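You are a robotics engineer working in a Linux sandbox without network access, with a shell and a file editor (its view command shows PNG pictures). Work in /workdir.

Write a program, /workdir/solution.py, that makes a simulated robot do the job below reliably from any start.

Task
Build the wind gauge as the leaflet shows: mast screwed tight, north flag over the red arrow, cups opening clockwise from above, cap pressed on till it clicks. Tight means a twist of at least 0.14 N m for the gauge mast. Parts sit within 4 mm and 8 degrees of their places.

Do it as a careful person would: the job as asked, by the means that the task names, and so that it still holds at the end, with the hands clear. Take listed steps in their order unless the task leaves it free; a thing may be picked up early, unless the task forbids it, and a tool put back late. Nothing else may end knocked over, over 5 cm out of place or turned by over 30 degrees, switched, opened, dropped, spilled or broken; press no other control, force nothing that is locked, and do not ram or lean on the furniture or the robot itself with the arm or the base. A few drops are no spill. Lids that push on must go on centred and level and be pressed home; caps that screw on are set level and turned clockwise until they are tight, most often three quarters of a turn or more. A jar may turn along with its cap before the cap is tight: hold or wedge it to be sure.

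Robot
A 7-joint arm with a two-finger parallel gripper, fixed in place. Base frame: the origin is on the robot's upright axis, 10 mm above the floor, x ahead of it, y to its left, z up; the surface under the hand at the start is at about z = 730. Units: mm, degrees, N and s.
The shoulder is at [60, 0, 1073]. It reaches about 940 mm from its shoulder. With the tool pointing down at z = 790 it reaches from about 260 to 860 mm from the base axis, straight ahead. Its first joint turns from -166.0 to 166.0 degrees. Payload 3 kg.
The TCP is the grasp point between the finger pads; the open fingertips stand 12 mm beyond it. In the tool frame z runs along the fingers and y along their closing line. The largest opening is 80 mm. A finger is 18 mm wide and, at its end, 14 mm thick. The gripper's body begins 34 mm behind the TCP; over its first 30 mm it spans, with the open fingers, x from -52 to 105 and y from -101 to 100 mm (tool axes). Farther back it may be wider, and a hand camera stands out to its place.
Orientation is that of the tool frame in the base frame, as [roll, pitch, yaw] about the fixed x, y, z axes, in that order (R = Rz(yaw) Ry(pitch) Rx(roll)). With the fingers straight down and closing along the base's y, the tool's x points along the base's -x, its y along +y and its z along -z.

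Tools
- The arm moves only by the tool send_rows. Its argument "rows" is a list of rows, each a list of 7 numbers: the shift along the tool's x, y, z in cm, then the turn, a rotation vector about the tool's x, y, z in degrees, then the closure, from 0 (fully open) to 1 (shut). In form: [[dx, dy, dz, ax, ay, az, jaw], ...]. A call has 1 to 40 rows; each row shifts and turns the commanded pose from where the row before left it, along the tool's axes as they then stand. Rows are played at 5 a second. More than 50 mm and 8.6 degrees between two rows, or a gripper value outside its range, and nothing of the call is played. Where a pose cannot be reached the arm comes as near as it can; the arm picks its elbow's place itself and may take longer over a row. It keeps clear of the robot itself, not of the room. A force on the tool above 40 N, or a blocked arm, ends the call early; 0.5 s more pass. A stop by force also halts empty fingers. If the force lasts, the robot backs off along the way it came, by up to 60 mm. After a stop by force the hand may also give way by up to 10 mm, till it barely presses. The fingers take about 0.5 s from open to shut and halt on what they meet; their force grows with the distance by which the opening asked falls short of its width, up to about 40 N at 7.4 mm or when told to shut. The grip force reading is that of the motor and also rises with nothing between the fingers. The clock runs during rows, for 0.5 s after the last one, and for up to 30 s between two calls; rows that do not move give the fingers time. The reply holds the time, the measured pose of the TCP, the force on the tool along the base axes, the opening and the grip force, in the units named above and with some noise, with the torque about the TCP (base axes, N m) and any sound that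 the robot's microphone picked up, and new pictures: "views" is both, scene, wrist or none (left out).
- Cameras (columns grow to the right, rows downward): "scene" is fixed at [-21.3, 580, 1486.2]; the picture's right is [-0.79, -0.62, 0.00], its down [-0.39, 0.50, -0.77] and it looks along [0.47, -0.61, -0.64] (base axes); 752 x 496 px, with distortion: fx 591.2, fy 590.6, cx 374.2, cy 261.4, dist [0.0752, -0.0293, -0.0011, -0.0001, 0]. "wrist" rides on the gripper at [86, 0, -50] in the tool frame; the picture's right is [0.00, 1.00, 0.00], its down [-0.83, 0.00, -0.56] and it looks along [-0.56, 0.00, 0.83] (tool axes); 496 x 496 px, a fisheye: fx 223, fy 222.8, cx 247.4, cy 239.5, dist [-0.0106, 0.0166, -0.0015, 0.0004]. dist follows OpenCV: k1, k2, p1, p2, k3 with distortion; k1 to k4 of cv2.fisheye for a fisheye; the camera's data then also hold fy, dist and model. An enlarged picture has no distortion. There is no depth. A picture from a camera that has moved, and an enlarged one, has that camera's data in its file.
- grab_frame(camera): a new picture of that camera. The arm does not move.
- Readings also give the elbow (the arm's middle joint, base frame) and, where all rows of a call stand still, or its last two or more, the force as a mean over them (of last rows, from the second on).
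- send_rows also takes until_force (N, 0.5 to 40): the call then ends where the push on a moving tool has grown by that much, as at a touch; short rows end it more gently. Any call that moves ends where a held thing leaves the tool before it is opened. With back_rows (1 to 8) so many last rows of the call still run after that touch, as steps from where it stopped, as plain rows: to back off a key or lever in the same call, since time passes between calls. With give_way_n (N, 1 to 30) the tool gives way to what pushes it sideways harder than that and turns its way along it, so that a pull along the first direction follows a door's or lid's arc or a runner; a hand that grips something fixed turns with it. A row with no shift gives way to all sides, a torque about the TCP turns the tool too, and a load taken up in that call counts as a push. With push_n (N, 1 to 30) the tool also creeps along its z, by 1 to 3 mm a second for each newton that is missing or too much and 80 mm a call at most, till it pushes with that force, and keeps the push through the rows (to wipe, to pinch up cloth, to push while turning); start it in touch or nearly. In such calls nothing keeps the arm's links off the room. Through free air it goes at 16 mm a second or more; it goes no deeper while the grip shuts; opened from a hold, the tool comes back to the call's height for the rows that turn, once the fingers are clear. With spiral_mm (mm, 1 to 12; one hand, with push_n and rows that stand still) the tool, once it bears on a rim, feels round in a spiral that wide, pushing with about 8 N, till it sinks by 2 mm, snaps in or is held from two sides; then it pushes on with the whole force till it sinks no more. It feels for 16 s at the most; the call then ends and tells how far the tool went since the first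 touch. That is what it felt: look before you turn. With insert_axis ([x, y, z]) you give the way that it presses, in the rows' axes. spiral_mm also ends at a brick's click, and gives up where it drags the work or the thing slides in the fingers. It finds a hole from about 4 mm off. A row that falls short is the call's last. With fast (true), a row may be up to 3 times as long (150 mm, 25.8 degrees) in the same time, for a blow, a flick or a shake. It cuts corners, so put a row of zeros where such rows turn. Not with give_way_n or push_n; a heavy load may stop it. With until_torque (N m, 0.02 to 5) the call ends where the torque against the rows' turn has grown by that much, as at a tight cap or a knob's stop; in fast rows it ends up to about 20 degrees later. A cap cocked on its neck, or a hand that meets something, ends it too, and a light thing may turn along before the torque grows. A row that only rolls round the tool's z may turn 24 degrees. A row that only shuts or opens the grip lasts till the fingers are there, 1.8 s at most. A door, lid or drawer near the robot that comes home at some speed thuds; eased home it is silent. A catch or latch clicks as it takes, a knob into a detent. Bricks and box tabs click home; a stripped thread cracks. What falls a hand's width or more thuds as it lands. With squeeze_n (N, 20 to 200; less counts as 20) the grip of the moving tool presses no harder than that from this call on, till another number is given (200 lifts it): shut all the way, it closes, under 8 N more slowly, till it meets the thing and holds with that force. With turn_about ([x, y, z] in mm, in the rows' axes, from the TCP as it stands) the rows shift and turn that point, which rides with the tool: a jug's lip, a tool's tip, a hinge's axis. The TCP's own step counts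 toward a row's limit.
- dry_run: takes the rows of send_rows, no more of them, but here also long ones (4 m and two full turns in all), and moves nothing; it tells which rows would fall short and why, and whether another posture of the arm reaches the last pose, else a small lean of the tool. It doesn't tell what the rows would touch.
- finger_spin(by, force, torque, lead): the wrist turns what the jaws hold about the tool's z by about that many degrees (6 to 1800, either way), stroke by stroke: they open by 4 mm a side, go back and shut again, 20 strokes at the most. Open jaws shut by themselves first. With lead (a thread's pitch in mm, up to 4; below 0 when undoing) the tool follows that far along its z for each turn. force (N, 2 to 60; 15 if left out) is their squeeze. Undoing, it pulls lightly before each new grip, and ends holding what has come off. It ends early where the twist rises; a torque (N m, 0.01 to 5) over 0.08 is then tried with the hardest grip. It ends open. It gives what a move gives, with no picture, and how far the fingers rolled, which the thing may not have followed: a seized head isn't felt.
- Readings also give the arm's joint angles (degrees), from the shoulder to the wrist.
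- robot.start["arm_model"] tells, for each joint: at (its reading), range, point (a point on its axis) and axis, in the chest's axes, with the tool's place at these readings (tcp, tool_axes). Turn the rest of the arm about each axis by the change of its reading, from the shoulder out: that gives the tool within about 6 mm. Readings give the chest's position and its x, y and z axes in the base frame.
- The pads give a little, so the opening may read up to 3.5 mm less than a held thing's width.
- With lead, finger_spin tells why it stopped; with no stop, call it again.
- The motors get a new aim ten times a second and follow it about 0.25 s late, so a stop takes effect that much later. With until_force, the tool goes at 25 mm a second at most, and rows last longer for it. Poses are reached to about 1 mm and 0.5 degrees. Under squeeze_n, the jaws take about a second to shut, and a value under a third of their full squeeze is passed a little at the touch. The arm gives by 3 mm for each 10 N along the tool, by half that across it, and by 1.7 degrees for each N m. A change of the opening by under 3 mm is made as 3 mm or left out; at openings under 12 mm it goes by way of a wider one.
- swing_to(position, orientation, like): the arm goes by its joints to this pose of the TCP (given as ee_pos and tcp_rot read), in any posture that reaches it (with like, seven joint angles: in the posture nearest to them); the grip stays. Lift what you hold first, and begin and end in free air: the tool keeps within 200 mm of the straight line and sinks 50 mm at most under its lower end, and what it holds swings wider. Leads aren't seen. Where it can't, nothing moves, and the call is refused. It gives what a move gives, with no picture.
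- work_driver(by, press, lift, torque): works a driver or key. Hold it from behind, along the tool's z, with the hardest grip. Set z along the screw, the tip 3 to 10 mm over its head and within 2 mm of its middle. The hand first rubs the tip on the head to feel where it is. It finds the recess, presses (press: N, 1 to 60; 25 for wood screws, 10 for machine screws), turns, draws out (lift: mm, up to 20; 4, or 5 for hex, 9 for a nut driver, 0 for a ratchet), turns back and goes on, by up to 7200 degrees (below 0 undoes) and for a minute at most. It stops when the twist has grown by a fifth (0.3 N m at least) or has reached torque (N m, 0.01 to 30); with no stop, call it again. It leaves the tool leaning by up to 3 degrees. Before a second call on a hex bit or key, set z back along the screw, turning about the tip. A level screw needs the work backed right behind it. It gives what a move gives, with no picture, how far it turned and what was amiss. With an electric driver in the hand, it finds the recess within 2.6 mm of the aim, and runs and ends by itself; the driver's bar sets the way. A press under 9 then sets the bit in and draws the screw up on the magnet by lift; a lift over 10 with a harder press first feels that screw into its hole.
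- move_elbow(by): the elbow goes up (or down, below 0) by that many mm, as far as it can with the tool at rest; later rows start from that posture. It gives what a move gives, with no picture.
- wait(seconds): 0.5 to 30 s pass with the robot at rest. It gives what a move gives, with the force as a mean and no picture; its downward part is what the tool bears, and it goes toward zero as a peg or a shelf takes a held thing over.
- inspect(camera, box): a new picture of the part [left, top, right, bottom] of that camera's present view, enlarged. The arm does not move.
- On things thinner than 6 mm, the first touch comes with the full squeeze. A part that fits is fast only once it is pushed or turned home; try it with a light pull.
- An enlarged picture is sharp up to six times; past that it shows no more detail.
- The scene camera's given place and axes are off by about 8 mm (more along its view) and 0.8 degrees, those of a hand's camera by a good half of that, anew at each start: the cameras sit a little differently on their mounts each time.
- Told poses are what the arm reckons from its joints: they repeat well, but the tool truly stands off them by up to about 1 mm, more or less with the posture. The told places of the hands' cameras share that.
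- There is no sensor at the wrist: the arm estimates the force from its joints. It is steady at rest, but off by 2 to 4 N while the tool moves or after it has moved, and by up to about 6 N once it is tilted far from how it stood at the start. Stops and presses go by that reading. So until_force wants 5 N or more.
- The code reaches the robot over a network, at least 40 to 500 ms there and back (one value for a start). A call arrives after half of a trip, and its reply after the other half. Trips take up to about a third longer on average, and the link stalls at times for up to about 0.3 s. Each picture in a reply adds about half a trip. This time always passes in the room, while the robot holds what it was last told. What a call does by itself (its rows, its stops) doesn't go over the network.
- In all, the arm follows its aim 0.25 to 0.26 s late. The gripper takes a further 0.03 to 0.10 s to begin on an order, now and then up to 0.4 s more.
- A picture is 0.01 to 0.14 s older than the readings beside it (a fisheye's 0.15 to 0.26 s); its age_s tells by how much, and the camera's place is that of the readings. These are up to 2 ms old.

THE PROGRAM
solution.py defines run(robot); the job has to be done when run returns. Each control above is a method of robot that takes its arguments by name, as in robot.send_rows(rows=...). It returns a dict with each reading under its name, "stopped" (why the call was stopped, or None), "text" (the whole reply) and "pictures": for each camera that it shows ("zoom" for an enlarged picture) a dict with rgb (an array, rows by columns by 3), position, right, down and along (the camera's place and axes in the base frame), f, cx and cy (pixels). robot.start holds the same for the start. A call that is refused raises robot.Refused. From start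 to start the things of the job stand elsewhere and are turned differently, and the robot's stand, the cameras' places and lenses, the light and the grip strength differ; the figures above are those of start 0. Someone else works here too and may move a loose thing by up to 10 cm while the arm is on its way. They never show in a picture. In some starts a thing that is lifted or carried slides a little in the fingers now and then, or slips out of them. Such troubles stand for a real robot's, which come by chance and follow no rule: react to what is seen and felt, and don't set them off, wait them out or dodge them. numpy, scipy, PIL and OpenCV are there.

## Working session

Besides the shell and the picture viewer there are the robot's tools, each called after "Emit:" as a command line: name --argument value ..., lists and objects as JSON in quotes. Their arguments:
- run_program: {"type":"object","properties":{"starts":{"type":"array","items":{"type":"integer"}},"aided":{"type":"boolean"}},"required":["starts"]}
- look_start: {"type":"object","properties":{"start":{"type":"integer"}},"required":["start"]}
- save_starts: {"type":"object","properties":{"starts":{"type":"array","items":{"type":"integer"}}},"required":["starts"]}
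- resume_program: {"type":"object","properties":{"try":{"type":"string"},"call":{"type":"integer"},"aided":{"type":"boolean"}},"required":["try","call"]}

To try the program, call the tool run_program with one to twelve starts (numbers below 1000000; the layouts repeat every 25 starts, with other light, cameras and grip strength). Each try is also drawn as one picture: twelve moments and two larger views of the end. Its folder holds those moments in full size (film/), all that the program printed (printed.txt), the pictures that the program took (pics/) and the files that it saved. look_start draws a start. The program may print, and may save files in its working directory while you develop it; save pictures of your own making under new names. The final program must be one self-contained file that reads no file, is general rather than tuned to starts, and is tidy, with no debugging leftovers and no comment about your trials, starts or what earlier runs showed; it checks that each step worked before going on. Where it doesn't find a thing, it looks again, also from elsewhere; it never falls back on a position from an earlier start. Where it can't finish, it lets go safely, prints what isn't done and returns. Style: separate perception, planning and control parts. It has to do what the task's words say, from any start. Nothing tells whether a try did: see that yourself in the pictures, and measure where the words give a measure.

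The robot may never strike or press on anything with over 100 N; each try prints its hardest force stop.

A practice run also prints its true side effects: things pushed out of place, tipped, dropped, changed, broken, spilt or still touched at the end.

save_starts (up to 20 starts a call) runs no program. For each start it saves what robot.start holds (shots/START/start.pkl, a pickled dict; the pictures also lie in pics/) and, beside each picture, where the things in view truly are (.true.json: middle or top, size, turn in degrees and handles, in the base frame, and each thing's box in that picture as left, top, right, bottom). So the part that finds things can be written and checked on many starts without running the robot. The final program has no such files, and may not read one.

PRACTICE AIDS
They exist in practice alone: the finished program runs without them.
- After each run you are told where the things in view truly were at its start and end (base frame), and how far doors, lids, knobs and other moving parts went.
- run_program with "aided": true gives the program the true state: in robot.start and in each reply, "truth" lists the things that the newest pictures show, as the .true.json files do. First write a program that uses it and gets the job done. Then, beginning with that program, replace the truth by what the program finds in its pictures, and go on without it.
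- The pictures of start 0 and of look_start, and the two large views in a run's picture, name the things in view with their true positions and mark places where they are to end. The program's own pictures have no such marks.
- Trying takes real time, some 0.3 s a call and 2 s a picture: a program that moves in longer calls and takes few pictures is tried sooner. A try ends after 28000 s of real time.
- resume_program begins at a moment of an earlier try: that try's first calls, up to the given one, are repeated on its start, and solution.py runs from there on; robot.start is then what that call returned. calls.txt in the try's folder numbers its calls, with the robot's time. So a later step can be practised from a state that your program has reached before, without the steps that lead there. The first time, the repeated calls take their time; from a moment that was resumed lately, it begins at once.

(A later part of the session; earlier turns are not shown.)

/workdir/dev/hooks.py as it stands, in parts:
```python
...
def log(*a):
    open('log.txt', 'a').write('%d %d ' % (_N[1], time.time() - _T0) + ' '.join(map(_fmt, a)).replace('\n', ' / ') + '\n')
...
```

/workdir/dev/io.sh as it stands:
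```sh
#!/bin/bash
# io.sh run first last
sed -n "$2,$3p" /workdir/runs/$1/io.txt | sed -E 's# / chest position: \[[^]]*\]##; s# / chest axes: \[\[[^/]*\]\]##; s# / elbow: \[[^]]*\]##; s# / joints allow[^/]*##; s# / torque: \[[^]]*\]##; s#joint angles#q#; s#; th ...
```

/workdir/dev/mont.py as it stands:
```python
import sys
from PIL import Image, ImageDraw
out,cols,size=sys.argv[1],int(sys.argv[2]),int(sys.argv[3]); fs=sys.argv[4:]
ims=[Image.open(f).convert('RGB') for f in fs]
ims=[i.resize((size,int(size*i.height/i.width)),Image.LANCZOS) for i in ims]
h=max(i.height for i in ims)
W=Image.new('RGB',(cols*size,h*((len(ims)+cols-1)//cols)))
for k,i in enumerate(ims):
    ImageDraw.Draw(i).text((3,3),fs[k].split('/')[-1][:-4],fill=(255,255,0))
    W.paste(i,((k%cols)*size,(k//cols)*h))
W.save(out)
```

```bash
cd /workdir && dev/io.sh 018_start0 861 870 | cut -c1-330; echo; dev/io.sh 018_start0 890 897 | cut -c1-330; echo; dev/io.sh 018_start0 1006 1012 | cut -c1-330; echo;  dev/io.sh 018_start0 1069 1075 | cut -c1-330
```

```text
861 send_rows {'rows': (1, '[0 0 0 0 0 0]'), 'squeeze_n': 200.0} -> t: 1501.2 / ee_pos: [690.2, -276.3, 766.3] / tcp_rot: [-180.0, -0.3, -85.9] / force: [1.0, -1.1, 1.1] / mean force: [0.96, -1.09, 1.21] / opening: 18.7 / gripper_force: 40.0 / q: [-24.1, 49.0, 0.6, 91.7, -1.1, 39.1, -117.0]
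862 send_rows {'rows': (6, '[0.2 0 -30 0 0 0]'), 'until_force': 15} -> t: 1503.2 / ee_pos: [690.2, -276.1, 795.7] / tcp_rot: [-180.0, -0.3, -85.9] / force: [1.9, -2.0, -1.3] / opening: 18.7 / gripper_force: 39.6 / q: [-24.3, 45.5, 0.8, 93.0, -1.2, 41.3, -116.9]
863 wait {'seconds': 0.5} -> t: 1504.4 / ee_pos: [690.2, -276.1, 795.9] / tcp_rot: [-180.0, -0.3, -85.9] / force: [2.0, -2.0, -1.4] / mean force: [1.93, -2.03, -1.29] / opening: 18.7 / gripper_force: 40.2 / q: [-24.3, 45.5, 0.8, 93.0, -1.2, 41.3, -116.9]
864 inspect {'camera': 'wrist', 'box': '[158 234 331 403]'} -> 2.18 times; it has an f, cx and cy of its own
865 send_rows {'rows': (5, '[0.3 0 -48 0 0 0]')} -> t: 1506.6 / ee_pos: [690.7, -276.7, 843.8] / tcp_rot: [-180.0, -0.3, -85.9] / force: [0.6, -0.2, -0.1] / opening: 18.7 / gripper_force: 40.6 / q: [-24.5, 40.4, 1.1, 93.9, -1.3, 45.6, -116.9]
866 swing_to {'position': '[553.5 -215.5 1124.2]', 'orientation': '[-180 -0.2 -85.9]', 'like': '[-25 -3.6 1.4 114.9 -0.1 68.6 -117.7]'} -> t: 1508.9 / ee_pos: [553.3, -215.5, 1124.4] / tcp_rot: [-180.0, -0.3, -85.9] / force: [1.2, -0.7, 0.4] / opening: 18.7 / gripper_force: 39.8 / q: [-25.4, -3.6, 1.8, 114.9, -0.2, 68.6, -117.6]
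867 swing_to {'position': '[443.5 275.8 843.3]', 'orientation': '[-179.8 -0.4 -179.8]', 'like': '[35.7 12.4 0 142.5 0.1 25.5 35.5]'} -> t: 1513.3 / ee_pos: [454.6, 267.8, 850.2] / tcp_rot: [-179.7, -0.3, -177.0] / force: [0.7, -1.1, 0.4] / opening: 0.0 / gripper_force: 31.1 / q: [30.7, 11.9, 3.2, 141.7, -1.6, 26.7, 32.3] / stopp
868 send_rows {'rows': (1, '[0 0 0 0 0 0]'), 'squeeze_n': 200.0} -> t: 1514.3 / ee_pos: [455.3, 266.9, 850.3] / tcp_rot: [-179.7, -0.3, -177.1] / force: [0.7, -1.7, 0.3] / mean force: [0.69, -1.69, 0.18] / opening: 0.0 / gripper_force: 30.4 / q: [30.7, 11.9, 3.2, 141.7, -1.7, 26.8, 32.3]
869 send_rows {'rows': (1, '[0 0 0 0 0 0]'), 'squeeze_n': 200.0} -> t: 1515.4 / ee_pos: [455.3, 266.9, 850.3] / tcp_rot: [-179.7, -0.3, -177.1] / force: [0.6, -1.7, 0.2] / mean force: [0.7, -1.69, 0.18] / opening: 27.9 / gripper_force: 0.0 / q: [30.7, 11.9, 3.2, 141.7, -1.7, 26.8, 32.3]
870 send_rows {'rows': (5, '[0.1 -0 -25 0 0 0]'), 'until_force': 12} -> t: 1517.1 / ee_pos: [455.6, 267.1, 875.6] / tcp_rot: [-179.7, -0.3, -177.1] / force: [2.0, -1.5, -1.2] / opening: 27.9 / gripper_force: 0.0 / q: [30.5, 8.2, 3.4, 141.7, -1.2, 30.5, 32.0]

890 send_rows {'rows': (1, '[0 0 0 0 0 0]'), 'squeeze_n': 200.0} -> t: 1554.5 / ee_pos: [496.7, 265.3, 754.6] / tcp_rot: [180.0, 19.7, 33.5] / force: [0.6, -1.8, 1.7] / mean force: [0.62, -1.81, 1.83] / opening: 57.4 / gripper_force: 40.1 / q: [32.4, 35.2, -0.9, 117.7, -0.2, 46.7, -181.7]
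891 send_rows {'rows': (6, '[-10.1 0 -28.2 0 0 0]'), 'until_force': 15} -> t: 1556.4 / ee_pos: [496.0, 265.0, 784.0] / tcp_rot: [180.0, 19.7, 33.5] / force: [0.9, -2.1, -0.5] / opening: 57.4 / gripper_force: 40.1 / q: [32.0, 31.2, -0.5, 118.9, -0.6, 49.6, -181.5]
892 wait {'seconds': 0.5} -> t: 1557.7 / ee_pos: [496.0, 265.0, 783.9] / tcp_rot: [180.0, 19.7, 33.5] / force: [1.0, -2.1, -0.4] / mean force: [0.96, -2.1, -0.37] / opening: 57.4 / gripper_force: 40.2 / q: [32.0, 31.2, -0.5, 118.9, -0.6, 49.6, -181.5]
893 inspect {'camera': 'wrist', 'box': '[127 249 313 430]'} -> 1.72 times; it has an f, cx and cy of its own
894 send_rows {'rows': (4, '[-16.2 0 -45.2 0 0 0]')} -> t: 1559.6 / ee_pos: [496.5, 264.0, 829.8] / tcp_rot: [-179.9, 19.9, 33.9] / force: [1.0, -1.8, -0.5] / opening: 0.0 / gripper_force: 27.7 / q: [31.2, 25.5, 0.1, 119.6, -1.0, 54.7, -181.8]/ stopped in row 4: the held thing left the tool
895 send_rows {'rows': (1, '[0 0 0 0 0 0]'), 'squeeze_n': 200.0} -> t: 1560.5 / ee_pos: [497.0, 263.8, 829.9] / tcp_rot: [-179.8, 19.8, 33.8] / force: [0.7, -1.8, 1.0] / mean force: [0.69, -1.83, 0.85] / opening: 0.0 / gripper_force: 27.7 / q: [31.2, 25.5, 0.2, 119.6, -0.9, 54.7, -181.8]
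896 send_rows {'rows': (1, '[0 0 0 0 0 0]'), 'squeeze_n': 200.0} -> t: 1561.9 / ee_pos: [497.0, 263.9, 829.9] / tcp_rot: [-179.8, 19.8, 33.8] / force: [0.8, -1.8, 1.0] / mean force: [0.74, -1.78, 0.98] / opening: 66.0 / gripper_force: 0.1 / q: [31.2, 25.5, 0.2, 119.6, -0.9, 54.7, -181.8]
897 send_rows {'rows': (5, '[-8.5 0 -23.5 0 0 0]'), 'until_force': 12} -> t: 1563.7 / ee_pos: [496.9, 263.9, 855.0] / tcp_rot: [-179.8, 19.8, 33.8] / force: [0.3, -1.9, 0.0] / opening: 66.0 / gripper_force: 0.1 / q: [30.9, 22.6, 0.5, 119.7, -1.0, 57.5, -181.7]

1006 send_rows {'rows': (9, '[-8.3 4.2 1.8 0 0 0]'), 'until_force': 9} -> t: 1752.2 / ee_pos: [555.0, -41.2, 999.5] / tcp_rot: [-110.4, -60.9, 154.0] / force: [-2.5, -0.3, 2.8] / opening: 57.2 / gripper_force: 38.8 / q: [17.3, 36.5, -6.4, 91.7, -38.8, 121.2, -6.0]
1007 send_rows {'rows': (1, '[-2.4 1.4 0.4 0 0 0]'), 'until_force': 10} -> t: 1753.1 / ee_pos: [554.8, -41.3, 998.1] / tcp_rot: [-110.4, -61.0, 154.0] / force: [-2.9, -0.2, 5.8] / opening: 57.2 / gripper_force: 38.2 / q: [17.3, 36.7, -6.4, 91.6, -38.8, 121.1, -6.0]
1008 send_rows {'rows': (4, '[-3.7 2.2 0.7 0 0 0]'), 'until_force': 10} -> t: 1754.7 / ee_pos: [554.9, -41.2, 995.8] / tcp_rot: [-110.2, -61.0, 153.8] / force: [-3.6, -0.1, 11.8] / opening: 57.2 / gripper_force: 38.4 / q: [17.3, 37.0, -6.4, 91.5, -38.7, 121.1, -5.9]
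1009 send_rows {'rows': (1, '[0 0 0 0 0 0]'), 'squeeze_n': 200.0} -> t: 1757.0 / ee_pos: [555.1, -41.3, 998.5] / tcp_rot: [-110.4, -61.0, 154.0] / force: [-3.3, -0.5, 1.0] / mean force: [-3.35, -0.51, 1.36] / opening: 66.2 / gripper_force: 0.2 / q: [17.3, 36.7, -6.4, 91.6, -38.8, 121.2, -6.0]/ heard: thud
1010 send_rows {'rows': (5, '[24.5 0 -4.7 0 0 0]'), 'until_force': 12} -> t: 1758.8 / ee_pos: [547.2, -32.7, 1015.0] / tcp_rot: [-110.4, -61.0, 154.1] / force: [-2.7, -0.1, 0.0] / opening: 66.2 / gripper_force: 0.0 / q: [18.1, 34.3, -6.1, 93.0, -38.6, 122.5, -6.0]
1011 send_rows {'rows': (4, '[0 0 -40 0 0 0]')} -> t: 1760.4 / ee_pos: [574.7, -4.7, 1022.3] / tcp_rot: [-110.5, -61.0, 154.1] / force: [-4.4, -1.1, 0.8] / opening: 66.2 / gripper_force: 0.2 / q: [19.7, 39.9, -5.9, 82.6, -38.3, 127.3, -8.2]
1012 swing_to {'position': '[621.3 -70.5 1099.3]', 'orientation': '[151.2 -40.4 -121.5]', 'like': '[1.1 36.2 -2.5 63.2 -16.3 125.7 -53.4]'} -> t: 1762.5 / ee_pos: [621.1, -70.5, 1100.2] / tcp_rot: [151.0, -40.1, -121.2] / force: [-1.0, 0.0, 1.4] / opening: 66.2 / gripper_force: 0.0 / q: [-0.8, 36.2, 0.3, 63.2, -17.2, 126.0, -52.

1069 send_rows {'rows': (9, '[-9 -4.9 1 0 0 0]'), 'until_force': 9} -> t: 1863.3 / ee_pos: [545.4, -46.1, 995.2] / tcp_rot: [105.9, -58.8, 113.3] / force: [-3.8, 2.1, -0.9] / opening: 57.0 / gripper_force: 37.0 / q: [-29.1, -2.6, 6.1, 152.5, 112.8, 68.4, -2.4]
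1070 send_rows {'rows': (1, '[-2.2 -1.8 0.2 0 0 0]'), 'until_force': 10} -> t: 1864.2 / ee_pos: [545.5, -46.2, 991.8] / tcp_rot: [105.9, -58.8, 113.3] / force: [-3.6, 2.5, -0.7] / opening: 57.0 / gripper_force: 37.3 / q: [-29.1, -2.0, 6.1, 152.4, 112.9, 68.6, -2.8]
1071 send_rows {'rows': (3, '[-2.1 -1.2 0.3 0 0 0]'), 'until_force': 10} -> t: 1865.6 / ee_pos: [545.4, -46.1, 989.8] / tcp_rot: [105.9, -58.8, 113.3] / force: [-3.9, 2.6, -0.7] / opening: 57.0 / gripper_force: 37.4 / q: [-29.1, -1.7, 6.1, 152.4, 113.0, 68.7, -3.1]
1072 send_rows {'rows': (1, '[0 0 0 0 0 0]'), 'squeeze_n': 200.0} -> t: 1866.8 / ee_pos: [545.4, -46.1, 989.9] / tcp_rot: [105.9, -58.8, 113.3] / force: [-3.9, 2.5, -0.8] / mean force: [-3.89, 2.57, -0.78] / opening: 66.0 / gripper_force: 0.1 / q: [-29.1, -1.7, 6.1, 152.4, 113.0, 68.7, -3.1]
1073 send_rows {'rows': (6, '[24.7 0 -4.1 0 0 0]'), 'until_force': 12} -> t: 1868.7 / ee_pos: [536.6, -36.3, 1011.3] / tcp_rot: [105.9, -58.8, 113.2] / force: [-1.8, 0.1, -2.8] / opening: 66.0 / gripper_force: 0.0 / q: [-28.3, -7.1, 6.5, 154.8, 113.2, 67.4, -0.2]
1074 send_rows {'rows': (4, '[0 0 -40 0 0 0]')} -> t: 1870.3 / ee_pos: [504.6, -60.3, 1016.6] / tcp_rot: [105.8, -58.7, 113.2] / force: [-2.6, 3.3, -2.1] / opening: 66.0 / gripper_force: 0.1 / q: [-31.2, -11.1, 3.0, 158.4, 107.2, 70.4, 1.3]/ heard: thud
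1075 swing_to {'position': '[506.7 -174.9 1125]', 'orientation': '[149.4 17.4 160.4]', 'like': '[-36.9 -18.4 4.7 135 41.1 61 -37.5]'} -> t: 1872.9 / ee_pos: [507.3, -175.2, 1125.2] / tcp_rot: [149.4, 17.5, 160.6] / force: [-1.1, 0.3, -1.6] / opening: 66.0 / gripper_force: 0.0 / q: [-36.0, -18.3, 3.9, 134.9, 40.8, 60.8, -37.4]
```

```bash
cd /workdir && python3 dev/mont.py pics/a.png 4 380 runs/018_start0/ov/{152_0,153_0,155_0,155_1,162_0,163_0,165_0,165_1}.jpg
```

```text
(no output)
```

View /workdir/pics/a.png

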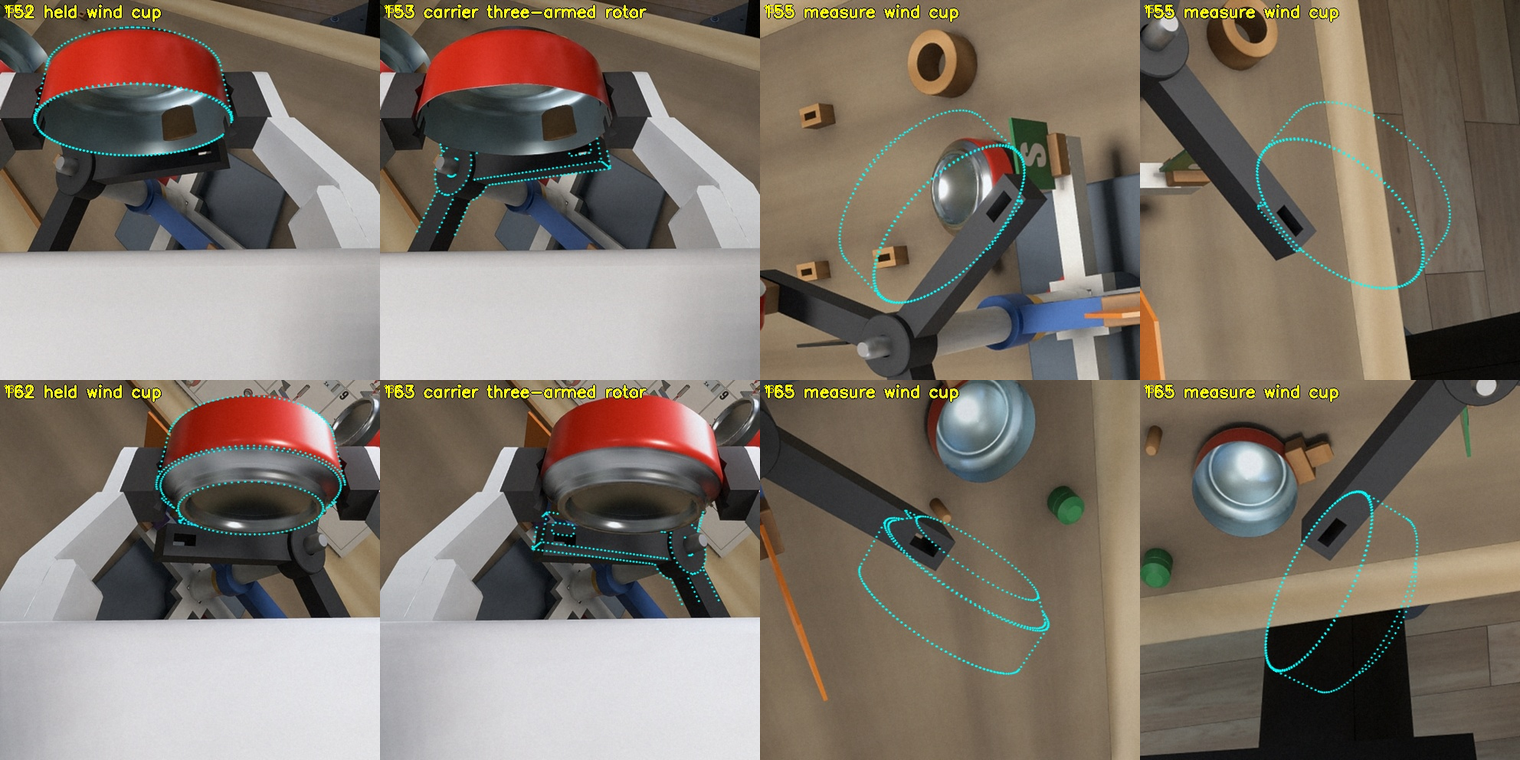

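```bash
cd /workdir && grep -E 'measure three|carrier three' runs/018_start0/log.txt; python3 dev/mont.py pics/a.png 3 520 runs/018_start0/ov/{148_0,150_0,151_0,152_0,153_0,154_0}.jpg
```

```text
797 1708 #121 measure three-armed rotor 0.87 [0.3 0.2 1.1 -0 -0.2 -0]
809 1725 #123 measure three-armed rotor 0.87 [0 -0.1 0.2 0.2 -0 -0]
826 1764 #127 carrier three-armed rotor 0.79 [-0.1 -0.1 0 -0 0 0]
841 1794 #128 measure three-armed rotor 0.85 [-0 0.2 -0 -0.6 0.8 1.4]
882 1866 #134 measure three-armed rotor 0.87 [-0.1 -0.1 0.2 0.1 -0 -0.1]
909 1910 #138 measure three-armed rotor 0.87 [-0 0.1 -0 0.2 0 0.1]
926 1949 #142 carrier three-armed rotor 0.77 [-0.2 -0.1 0.1 -0.3 0.1 0.4]
941 1984 #143 measure three-armed rotor 0.85 [0.6 0.1 0.6 2.8 0.1 1.7]
986 2159 #149 measure three-armed rotor 0.85 [-0.5 0 -0.7 0.5 0.1 3]
1003 2191 #153 carrier three-armed rotor 0.76 [-0 0.1 -0 -0.1 0.2 -0]
1018 2232 #154 measure three-armed rotor 0.86 [0.5 -0.9 0.1 -3.4 -1 0.3]
1047 2287 #159 measure three-armed rotor 0.86 [0.1 -0.1 -0.4 0.7 0 -0.1]
1066 2335 #163 carrier three-armed rotor 0.26 [0 -0 0 0 0 0.3]
1080 2381 #164 measure three-armed rotor 0.84 [-0.6 0.4 0.9 0.9 0.6 5.4]
1108 2420 #169 measure three-armed rotor 0.84 [0.3 0.1 -0.9 0.4 0.2 0.3]
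1127 2464 #173 carrier three-armed rotor 0.74 [-0.1 -0.1 0.1 0.6 0.4 1.5]
1142 2496 #174 measure three-armed rotor 0.79 [-0.3 -0 -0.1 -2.2 -0.3 0.2]
```

View /workdir/pics/a.png

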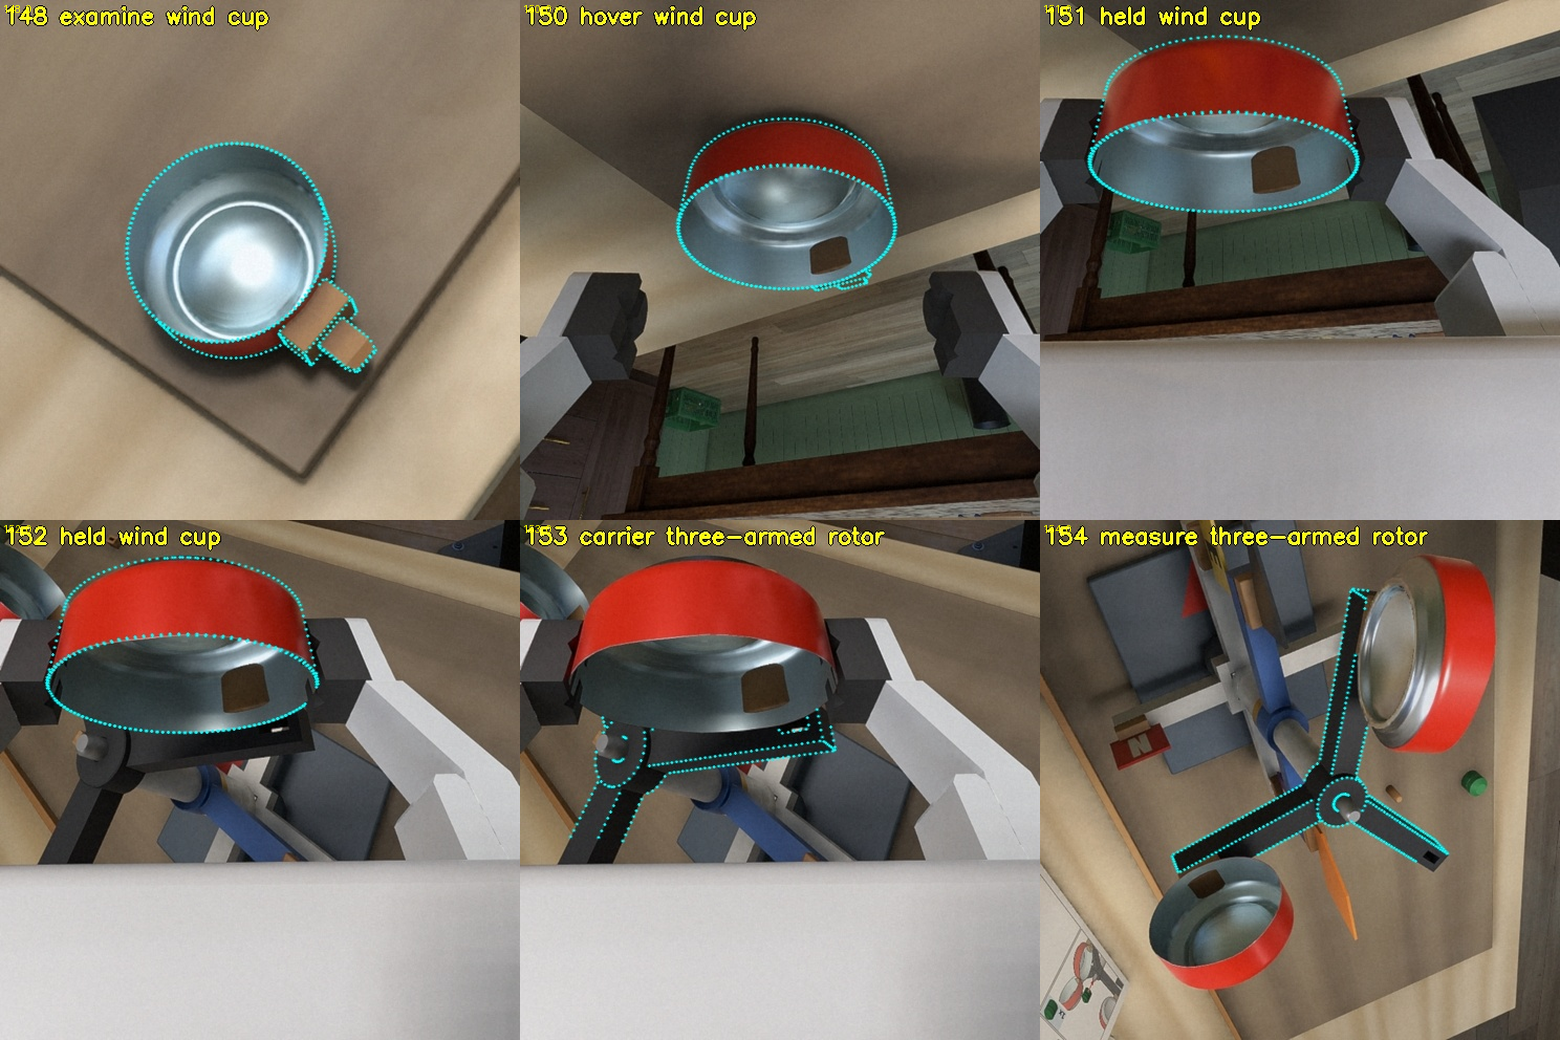

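```bash
cd /workdir && cat > dev/lg.sh <<'EOF'
#!/bin/bash
# lg.sh run [first last]: short log
awk -v a=${2:-0} -v b=${3:-99999} '$1>=a && $1<=b' /workdir/runs/$1/log.txt | sed -E 's/stopped in row [0-9]+: the force on the tool changed.*/STOP/; s/ \/ torque.*chest axes: \[\[[^/]*\]\]//' | cut -d' ' -f1,3- | cut -c1-160
EOF
chmod +x dev/lg.sh; dev/lg.sh 018_start4 | grep -v ' stock ' | head -50; grep -n -E 'above 40|blocked|too (high|large)' runs/018_start4/io.txt | cut -c1-80
```

```text
19 #1 base [-1.3 7.4 -10.6 0.3 -0.3 0.3]
22 #2 leaflet
37 #3 stock
43 #4 examine east flag 0.84
43 PLAN east flag -> park h2 c3.2 +25>+25 tcp[-0 6.9 -5]
48 #5 hover east flag 0.92 [0.5 -0.1 -0.8 -0 -0.1 0]
49 PRINT Setback: the fingers met something above the east flag.
56 #6 examine east flag 0.80
56 PLAN east flag -> park h2 c5.2 +25>+25 tcp[0 8.3 -5.2]
61 #7 hover east flag 0.86 [0.1 -0.1 -0.6 -0 -0.1 0]
62 PRINT Setback: the fingers met something above the east flag.
69 #8 examine east flag 0.77
69 PLAN east flag -> park h2 c7.2 +25>+25 tcp[0 6.9 -5]
74 #9 hover east flag 0.90 [0.6 -0.1 -0.7 -0 -0.1 0]
75 PRINT Setback: the fingers met something above the east flag.
82 #10 examine east flag 0.85
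82 PLAN east flag -> park h2 c9.2 +25>+25 tcp[-0 7.8 -5.2]
87 #11 hover east flag 0.91 [0.6 -0.1 -0.5 -0 -0.2 0]
88 PRINT Setback: the fingers met something above the east flag.
95 #12 examine vane pointer 0.22
98 #13 stock
104 #14 examine vane pointer 0.25
119 #15 stock
125 #16 examine vane pointer 0.24
137 REFUSED swing_to it found no way there; nothing moved [-16.6 -52.9 0 157.1 4.5 92.6 -22.6]
138 REFUSED swing_to it found no way there; nothing moved [-16.6 -52.9 0 157.1 4.5 92.6 -22.6]
138 REFUSED swing_to it found no way there; nothing moved [-16.5 -52.6 -0.1 149.7 4.4 99.8 -22.1]
139 REFUSED swing_to it found no way there; nothing moved [-16.6 -52.9 0 157.1 4.5 92.6 -22.6]
140 REFUSED swing_to it found no way there; nothing moved [-16.6 -52.9 0 157.1 4.5 92.6 -22.6]
143 #17 stock
149 #18 examine vane pointer 0.20
149 PRINT Setback: the vane pointer is nowhere to be seen.
164 #19 stock
170 #20 examine vane pointer 0.25
182 REFUSED swing_to it found no way there; nothing moved [-16.6 -52.9 0 157.1 4.5 92.6 -22.6]
183 REFUSED swing_to it found no way there; nothing moved [-16.6 -52.9 0 157.1 4.5 92.6 -22.6]
183 REFUSED swing_to it found no way there; nothing moved [-16.5 -52.6 -0.1 149.7 4.4 99.8 -22.1]
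184 REFUSED swing_to it found no way there; nothing moved [-16.6 -52.9 0 157.1 4.5 92.6 -22.6]
185 REFUSED swing_to it found no way there; nothing moved [-16.6 -52.9 0 157.1 4.5 92.6 -22.6]
188 #21 stock
194 #22 examine vane pointer 0.35
194 PRINT Setback: the vane pointer is nowhere to be seen.
209 #23 stock
215 #24 examine vane pointer 0.23
227 REFUSED swing_to it found no way there; nothing moved [-16.6 -52.9 0 157.1 4.5 92.6 -22.6]
228 REFUSED swing_to it found no way there; nothing moved [-16.6 -52.9 0 157.1 4.5 92.6 -22.6]
228 REFUSED swing_to it found no way there; nothing moved [-16.5 -52.6 -0.1 149.7 4.4 99.8 -22.1]
229 REFUSED swing_to it found no way there; nothing moved [-16.6 -52.9 0 157.1 4.5 92.6 -22.6]
230 REFUSED swing_to it found no way there; nothing moved [-16.6 -52.9 0 157.1 4.5 92.6 -22.6]
233 #25 stock
```

```bash
cd /workdir && for s in 3 8 11 1; do echo == $s; dev/lg.sh 018_start$s | grep -E 'PRINT|SOUND|PLAN.*(park|holder)' | uniq -c -f1 | cut -c5-130| head -32; done
```

```text
== 3
  1 169 PLAN south flag -> park h0 c6.3 +0>+0 tcp[-0 9.6 22.3]
  1 238 PLAN south flag -> holder h1 c0.5 +0>+0 tcp[0 -0 33]
  1 287 PLAN north flag -> park h0 c3.3 +0>+0 tcp[0 8.9 22.4]
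  1 363 PLAN west flag -> park h0 c10.3 +0>+0 tcp[0 12 10.9]
  1 485 PLAN east flag -> park h2 c2.7 +25>+25 tcp[0 7.2 -5.1]
  1 487 PRINT Setback: a swing was stopped.
  1 493 PLAN east flag -> park h2 c3.2 -20>-20 tcp[-0 10.1 -5.3]
  1 495 PRINT Setback: a swing was stopped.
  1 501 PLAN east flag -> park h0 c3.6 +35>+35 tcp[0 11.7 20.2]
  1 504 PRINT Setback: the hand met something on its way in.
  1 511 PLAN east flag -> park h2 c4.7 +25>+25 tcp[-0 7.3 -5.1]
  1 514 PRINT Setback: a swing was stopped.
  1 520 PLAN east flag -> park h2 c5.3 -19>-20 tcp[-0 10.4 -5.4]
  1 522 PRINT Setback: a swing was stopped.
  1 528 PLAN east flag -> park h0 c5.3 +30>+30 tcp[-0 11.8 14.4]
  1 534 PRINT Setback: the fingers met something above the east flag.
  1 541 PLAN east flag -> park h0 c6.6 -20>-20 tcp[-0 13.5 14.6]
  1 543 PRINT Setback: a swing was stopped.
  1 549 PLAN east flag -> park h2 c6.7 +25>+25 tcp[0 6.9 -5]
  1 551 PRINT Setback: a swing was stopped.
  1 557 PLAN east flag -> park h2 c7.3 -20>-20 tcp[-0 10.4 -5.4]
  1 559 PRINT Setback: a swing was stopped.
  1 565 PLAN east flag -> park h0 c7.2 +30>+30 tcp[-0 11.7 14.4]
  1 571 PRINT Setback: the fingers met something above the east flag.
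  1 578 PLAN east flag -> park h2 c8.7 +25>+25 tcp[0 7 -5]
  1 581 PRINT Setback: a swing was stopped.
  1 587 PLAN east flag -> park h2 c9.2 -20>-20 tcp[0 10.5 -5.4]
  1 589 PRINT Setback: a swing was stopped.
  1 589 PRINT Not done: east flag, south flag, brass bearing, vane boom, vane pointer, vane tail, spacer sleeve, three-armed r
== 8
  1 225 PLAN south flag -> holder h1 c0.5 +0>+0 tcp[0 -0 33]
  1 369 PLAN west flag -> park h0 c4.2 -20>-4 tcp[0 10.9 19.9]
  1 457 PRINT Setback: the fingers met something above the east flag.
  9 839 PRINT Setback: the spacer sleeve is nowhere to be seen.
  1 1202 PLAN three-armed rotor -> park h0 c1.3 +0>+0 tcp[28 -0 12.7]
  1 1234 PLAN wind cup -> park h3 c1.3 +0>+0 tcp[-0 3.5 38]
  1 1276 PLAN mast cap -> park h5 c1.0 +0>+0 tcp[-0 -0 13]
  1 1295 PRINT Not done: spacer sleeve, three-armed rotor, wind cup, wind cup, wind cup, mast cap.
== 11
  1 212 PLAN south flag -> holder h1 c0.5 +0>+0 tcp[-0 0 33]
  1 261 PLAN north flag -> park h0 c4.7 +0>+0 tcp[-0 9.4 22.3]
  1 336 PLAN west flag -> park R c3.6 +0>+0 tcp[2.4 7.1 13.6]
  1 1072 SOUND ['heard: thud']
  1 1114 PRINT Setback: the fingers met something above the wind cup.
  1 1131 PRINT Setback: the hand met something on its way in.
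  1 1151 PRINT Setback: the fingers met something above the wind cup.
  1 1167 PRINT Setback: the hand met something on its way in.
  1 1187 PRINT Setback: the fingers met something above the wind cup.
  1 1205 PRINT Setback: the hand met something on its way in.
  1 1225 PRINT Setback: the fingers met something above the wind cup.
  1 1241 PRINT Setback: the hand met something on its way in.
  1 1261 PRINT Setback: the fingers met something above the wind cup.
  1 1277 PRINT Setback: the hand met something on its way in.
  1 1297 PRINT Setback: the fingers met something above the wind cup.
  1 1298 PRINT Not done: wind cup, mast cap.
== 1
  1 43 PLAN east flag -> park h2 c2.2 +0>+0 tcp[0 4.4 -3.3]
  1 180 PRINT Setback: the mast doesn't get tight.
  1 231 PLAN south flag -> park h0 c6.4 +0>+0 tcp[0 10.6 16.1]
  1 301 PLAN south flag -> holder h1 c0.5 +0>+0 tcp[-0 0 33]
  1 351 PLAN north flag -> park h2 c8.0 +5>+4 tcp[0 13.3 -5.1]
  1 470 PLAN west flag -> park h0 c3.4 +0>+0 tcp[-0 10 28.2]
  1 1014 PRINT Setback: the hand met something on its way in.
  1 1028 PRINT Setback: the arm has no way to a pose.
  2 1044 PRINT Setback: a swing was stopped.
  1 1077 PRINT Setback: the hand met something on its way in.
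  1 1099 PRINT Setback: the fingers met something above the wind cup.
  2 1117 PRINT Setback: the hand met something on its way in.
  1 1151 PRINT Setback: a swing was stopped.
  1 1168 PRINT Setback: the hand met something on its way in.
  1 1188 PRINT Setback: the fingers met something above the wind cup.
  1 1202 PRINT Setback: the arm has no way to a pose.
  1 1202 PRINT Not done: wind cup, wind cup, mast cap.
```

```bash
cd /workdir && dev/io.sh 018_start4 44 51 | cut -c1-400; dev/io.sh 018_start4 88 93 | cut -c1-400; grep -n stopped runs/018_start4/io.txt | sed -E 's/\{.*(ee_pos: [^/]*).*(force: [^/]*)\/ torque.*stopped/\1 \2 stopped/' | cut -c1-200 | head -20; python3 dev/mont.py pics/a.png 4 390 runs/018_start4/ov/{001_0,002_0,004_0,005_0,011_0,012_0,012_1,013_0}.jpg
```

```text
44 send_rows {'rows': (1, '[0 0 0 0 0 0]'), 'squeeze_n': 200.0} -> t: 101.8 / ee_pos: [718.4, -4.9, 954.4] / tcp_rot: [-180.0, 4.1, -88.2] / force: [0.3, -0.5, 0.4] / mean force: [0.29, -0.69, 0.49] / opening: 31.7 / gripper_force: 0.1 / q: [-3.2, 26.0, 2.2, 100.1, 3.8, 54.2, -95.3]
45 swing_to {'position': '[720.6 39.7 837.2]', 'orientation': '[180 -25 -97]', 'like': '[14.1 41.1 -6.5 94.1 -24.4 54.7 -58.2]'} -> t: 103.7 / ee_pos: [721.0, 39.5, 837.1] / tcp_rot: [179.9, -24.9, -97.0] / force: [-0.7, 0.6, -1.2] / opening: 31.7 / gripper_force: 0.0 / q: [13.7, 41.2, -6.1, 93.8, -24.5, 54.9, -58.2]
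46 send_rows {'rows': (10, '[-20.4 0.4 43.4 0.1 0.1 -0]'), 'until_force': 9} -> t: 106.7 / ee_pos: [720.6, 39.7, 789.2] / tcp_rot: [-179.8, -25.2, -97.1] / force: [-0.4, -0.1, -1.0] / opening: 31.7 / gripper_force: 0.0 / q: [13.9, 46.4, -6.5, 92.6, -25.4, 51.2, -56.0]
47 wait {'seconds': 0.5} -> t: 108.0 / ee_pos: [720.7, 39.9, 789.5] / tcp_rot: [-179.8, -25.2, -97.1] / force: [-0.2, -0.2, -1.1] / mean force: [-0.19, -0.16, -1.06] / opening: 31.7 / gripper_force: 0.0 / q: [13.9, 46.4, -6.5, 92.7, -25.4, 51.2, -56.0]
48 inspect {'camera': 'wrist', 'box': '[164 205 341 380]'} -> 2.26 times; it has an f, cx and cy of its own
49 send_rows {'rows': (6, '[-11.3 -0.3 22.7 -0.2 -0.2 -0]'), 'until_force': 9} -> t: 110.7 / ee_pos: [721.9, 40.5, 770.0] / tcp_rot: [179.9, -24.8, -96.9] / force: [-0.1, 0.8, -1.0] / opening: 31.7 / gripper_force: 0.0 / q: [13.5, 48.9, -6.2, 91.3, -25.2, 50.2, -55.9]/ stopped in row 6: the force on the tool changed by as much as was asked
50 send_rows {'rows': (6, '[26.8 0.1 -58.1 0 0 0]')} -> t: 112.7 / ee_pos: [720.9, 40.2, 833.8] / tcp_rot: [179.8, -24.8, -96.9] / force: [-0.4, 0.8, -2.1] / opening: 31.7 / gripper_force: 0.1 / q: [13.4, 41.5, -5.7, 93.7, -24.7, 54.8, -58.0]
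51 swing_to {'position': '[718.5 -3.4 957.1]', 'orientation': '[-180 4 -88]', 'like': '[-2 25.7 0.9 100.1 4.4 54.5 -95.8]'} -> t: 114.7 / ee_pos: [718.1, -3.3, 957.0] / tcp_rot: [-179.9, 4.2, -87.9] / force: [0.5, 1.3, 0.5] / opening: 31.7 / gripper_force: 0.0 / q: [-2.6, 25.6, 1.6, 100.3, 4.3, 54.3, -95.8]
88 send_rows {'rows': (5, '[-11.4 -0.2 21.9 -0.2 -0.3 0]'), 'until_force': 9} -> t: 175.1 / ee_pos: [721.6, 40.0, 770.1] / tcp_rot: [179.9, -24.9, -97.0] / force: [-0.1, 2.0, 0.8] / opening: 31.7 / gripper_force: 0.0 / q: [13.1, 48.8, -5.8, 91.4, -25.7, 50.3, -55.6]/ stopped in row 5: the force on the tool changed by as much as was asked
89 send_rows {'rows': (6, '[26.9 0.1 -58.1 0 0 0]')} -> t: 177.2 / ee_pos: [720.8, 40.1, 834.3] / tcp_rot: [179.8, -24.9, -97.0] / force: [-0.4, -0.1, -1.9] / opening: 31.7 / gripper_force: 0.1 / q: [13.1, 41.5, -5.2, 93.7, -25.1, 54.9, -57.7]
90 swing_to {'position': '[742.5 46.5 969]', 'orientation': '[-180 4 -83.8]', 'like': '[2.3 29.4 0.9 92.4 4.2 58.6 -95.3]'} -> t: 179.1 / ee_pos: [742.6, 46.3, 969.4] / tcp_rot: [-180.0, 4.3, -83.7] / force: [-0.6, -0.2, -0.6] / opening: 31.7 / gripper_force: 0.1 / q: [1.0, 29.4, 2.3, 92.3, 3.7, 58.6, -95.2]
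91 wait {'seconds': 0.5} -> t: 180.4 / ee_pos: [742.6, 46.7, 969.2] / tcp_rot: [-180.0, 4.2, -83.8] / force: [-0.7, -0.2, -0.4] / mean force: [-0.72, -0.24, -0.34] / opening: 31.7 / gripper_force: 0.1 / q: [1.0, 29.4, 2.3, 92.3, 3.7, 58.6, -95.1]
92 inspect {'camera': 'wrist', 'box': '[195 132 302 237]'} -> 4.17 times; it has an f, cx and cy of its own
93 swing_to {'position': '[710.6 71.8 968.5]', 'orientation': '[-180 5 -173.8]', 'like': '[6.3 21.8 -0 105.7 -0 47.5 0.2]'} -> t: 184.1 / ee_pos: [710.9, 71.8, 968.5] / tcp_rot: [-179.9, 4.8, -173.7] / force: [0.3, -0.2, 1.0] / opening: 31.7 / gripper_force: 0.0 / q: [6.9, 22.0, -0.6, 105.5, 0.2, 47.7, -0.2]
49:49 send_rows ee_pos: [721.9, 40.5, 770.0]  force: [-0.1, 0.8, -1.0]  stopped in row 6: the force on the tool changed by as much as was asked; the commanded pose now lies on the row's line, as far a
62:62 send_rows ee_pos: [721.3, 41.0, 769.8]  force: [0.1, 0.0, 0.3]  stopped in row 5: the force on the tool changed by as much as was asked; the commanded pose now lies on the row's line, as far alo
75:75 send_rows ee_pos: [721.1, 39.9, 770.0]  force: [-1.0, 1.3, 0.3]  stopped in row 5: the force on the tool changed by as much as was asked; the commanded pose now lies on the row's line, as far al
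88:88 send_rows ee_pos: [721.6, 40.0, 770.1]  force: [-0.1, 2.0, 0.8]  stopped in row 5: the force on the tool changed by as much as was asked; the commanded pose now lies on the row's line, as far al
316:316 send_rows ee_pos: [389.3, -29.0, 880.2]  force: [1.8, -1.1, 4.7]  stopped in row 2: the force on the tool changed by as much as was asked; the commanded pose now lies on the row's line, as far
318:318 swing_to ee_pos: [382.9, -31.4, 877.1]  force: [2.0, 0.6, -1.4]  stopped: the force on the tool passed its limit at 40 N (the readings are from after the stop); the commanded pose is now the m
420:420 swing_to ee_pos: [967.8, 22.2, 972.3]  force: [-0.9, 0.8, 8.0]  stopped: the force on the tool passed its limit at 46 N (the readings are from after the stop); the commanded pose is now the me
```

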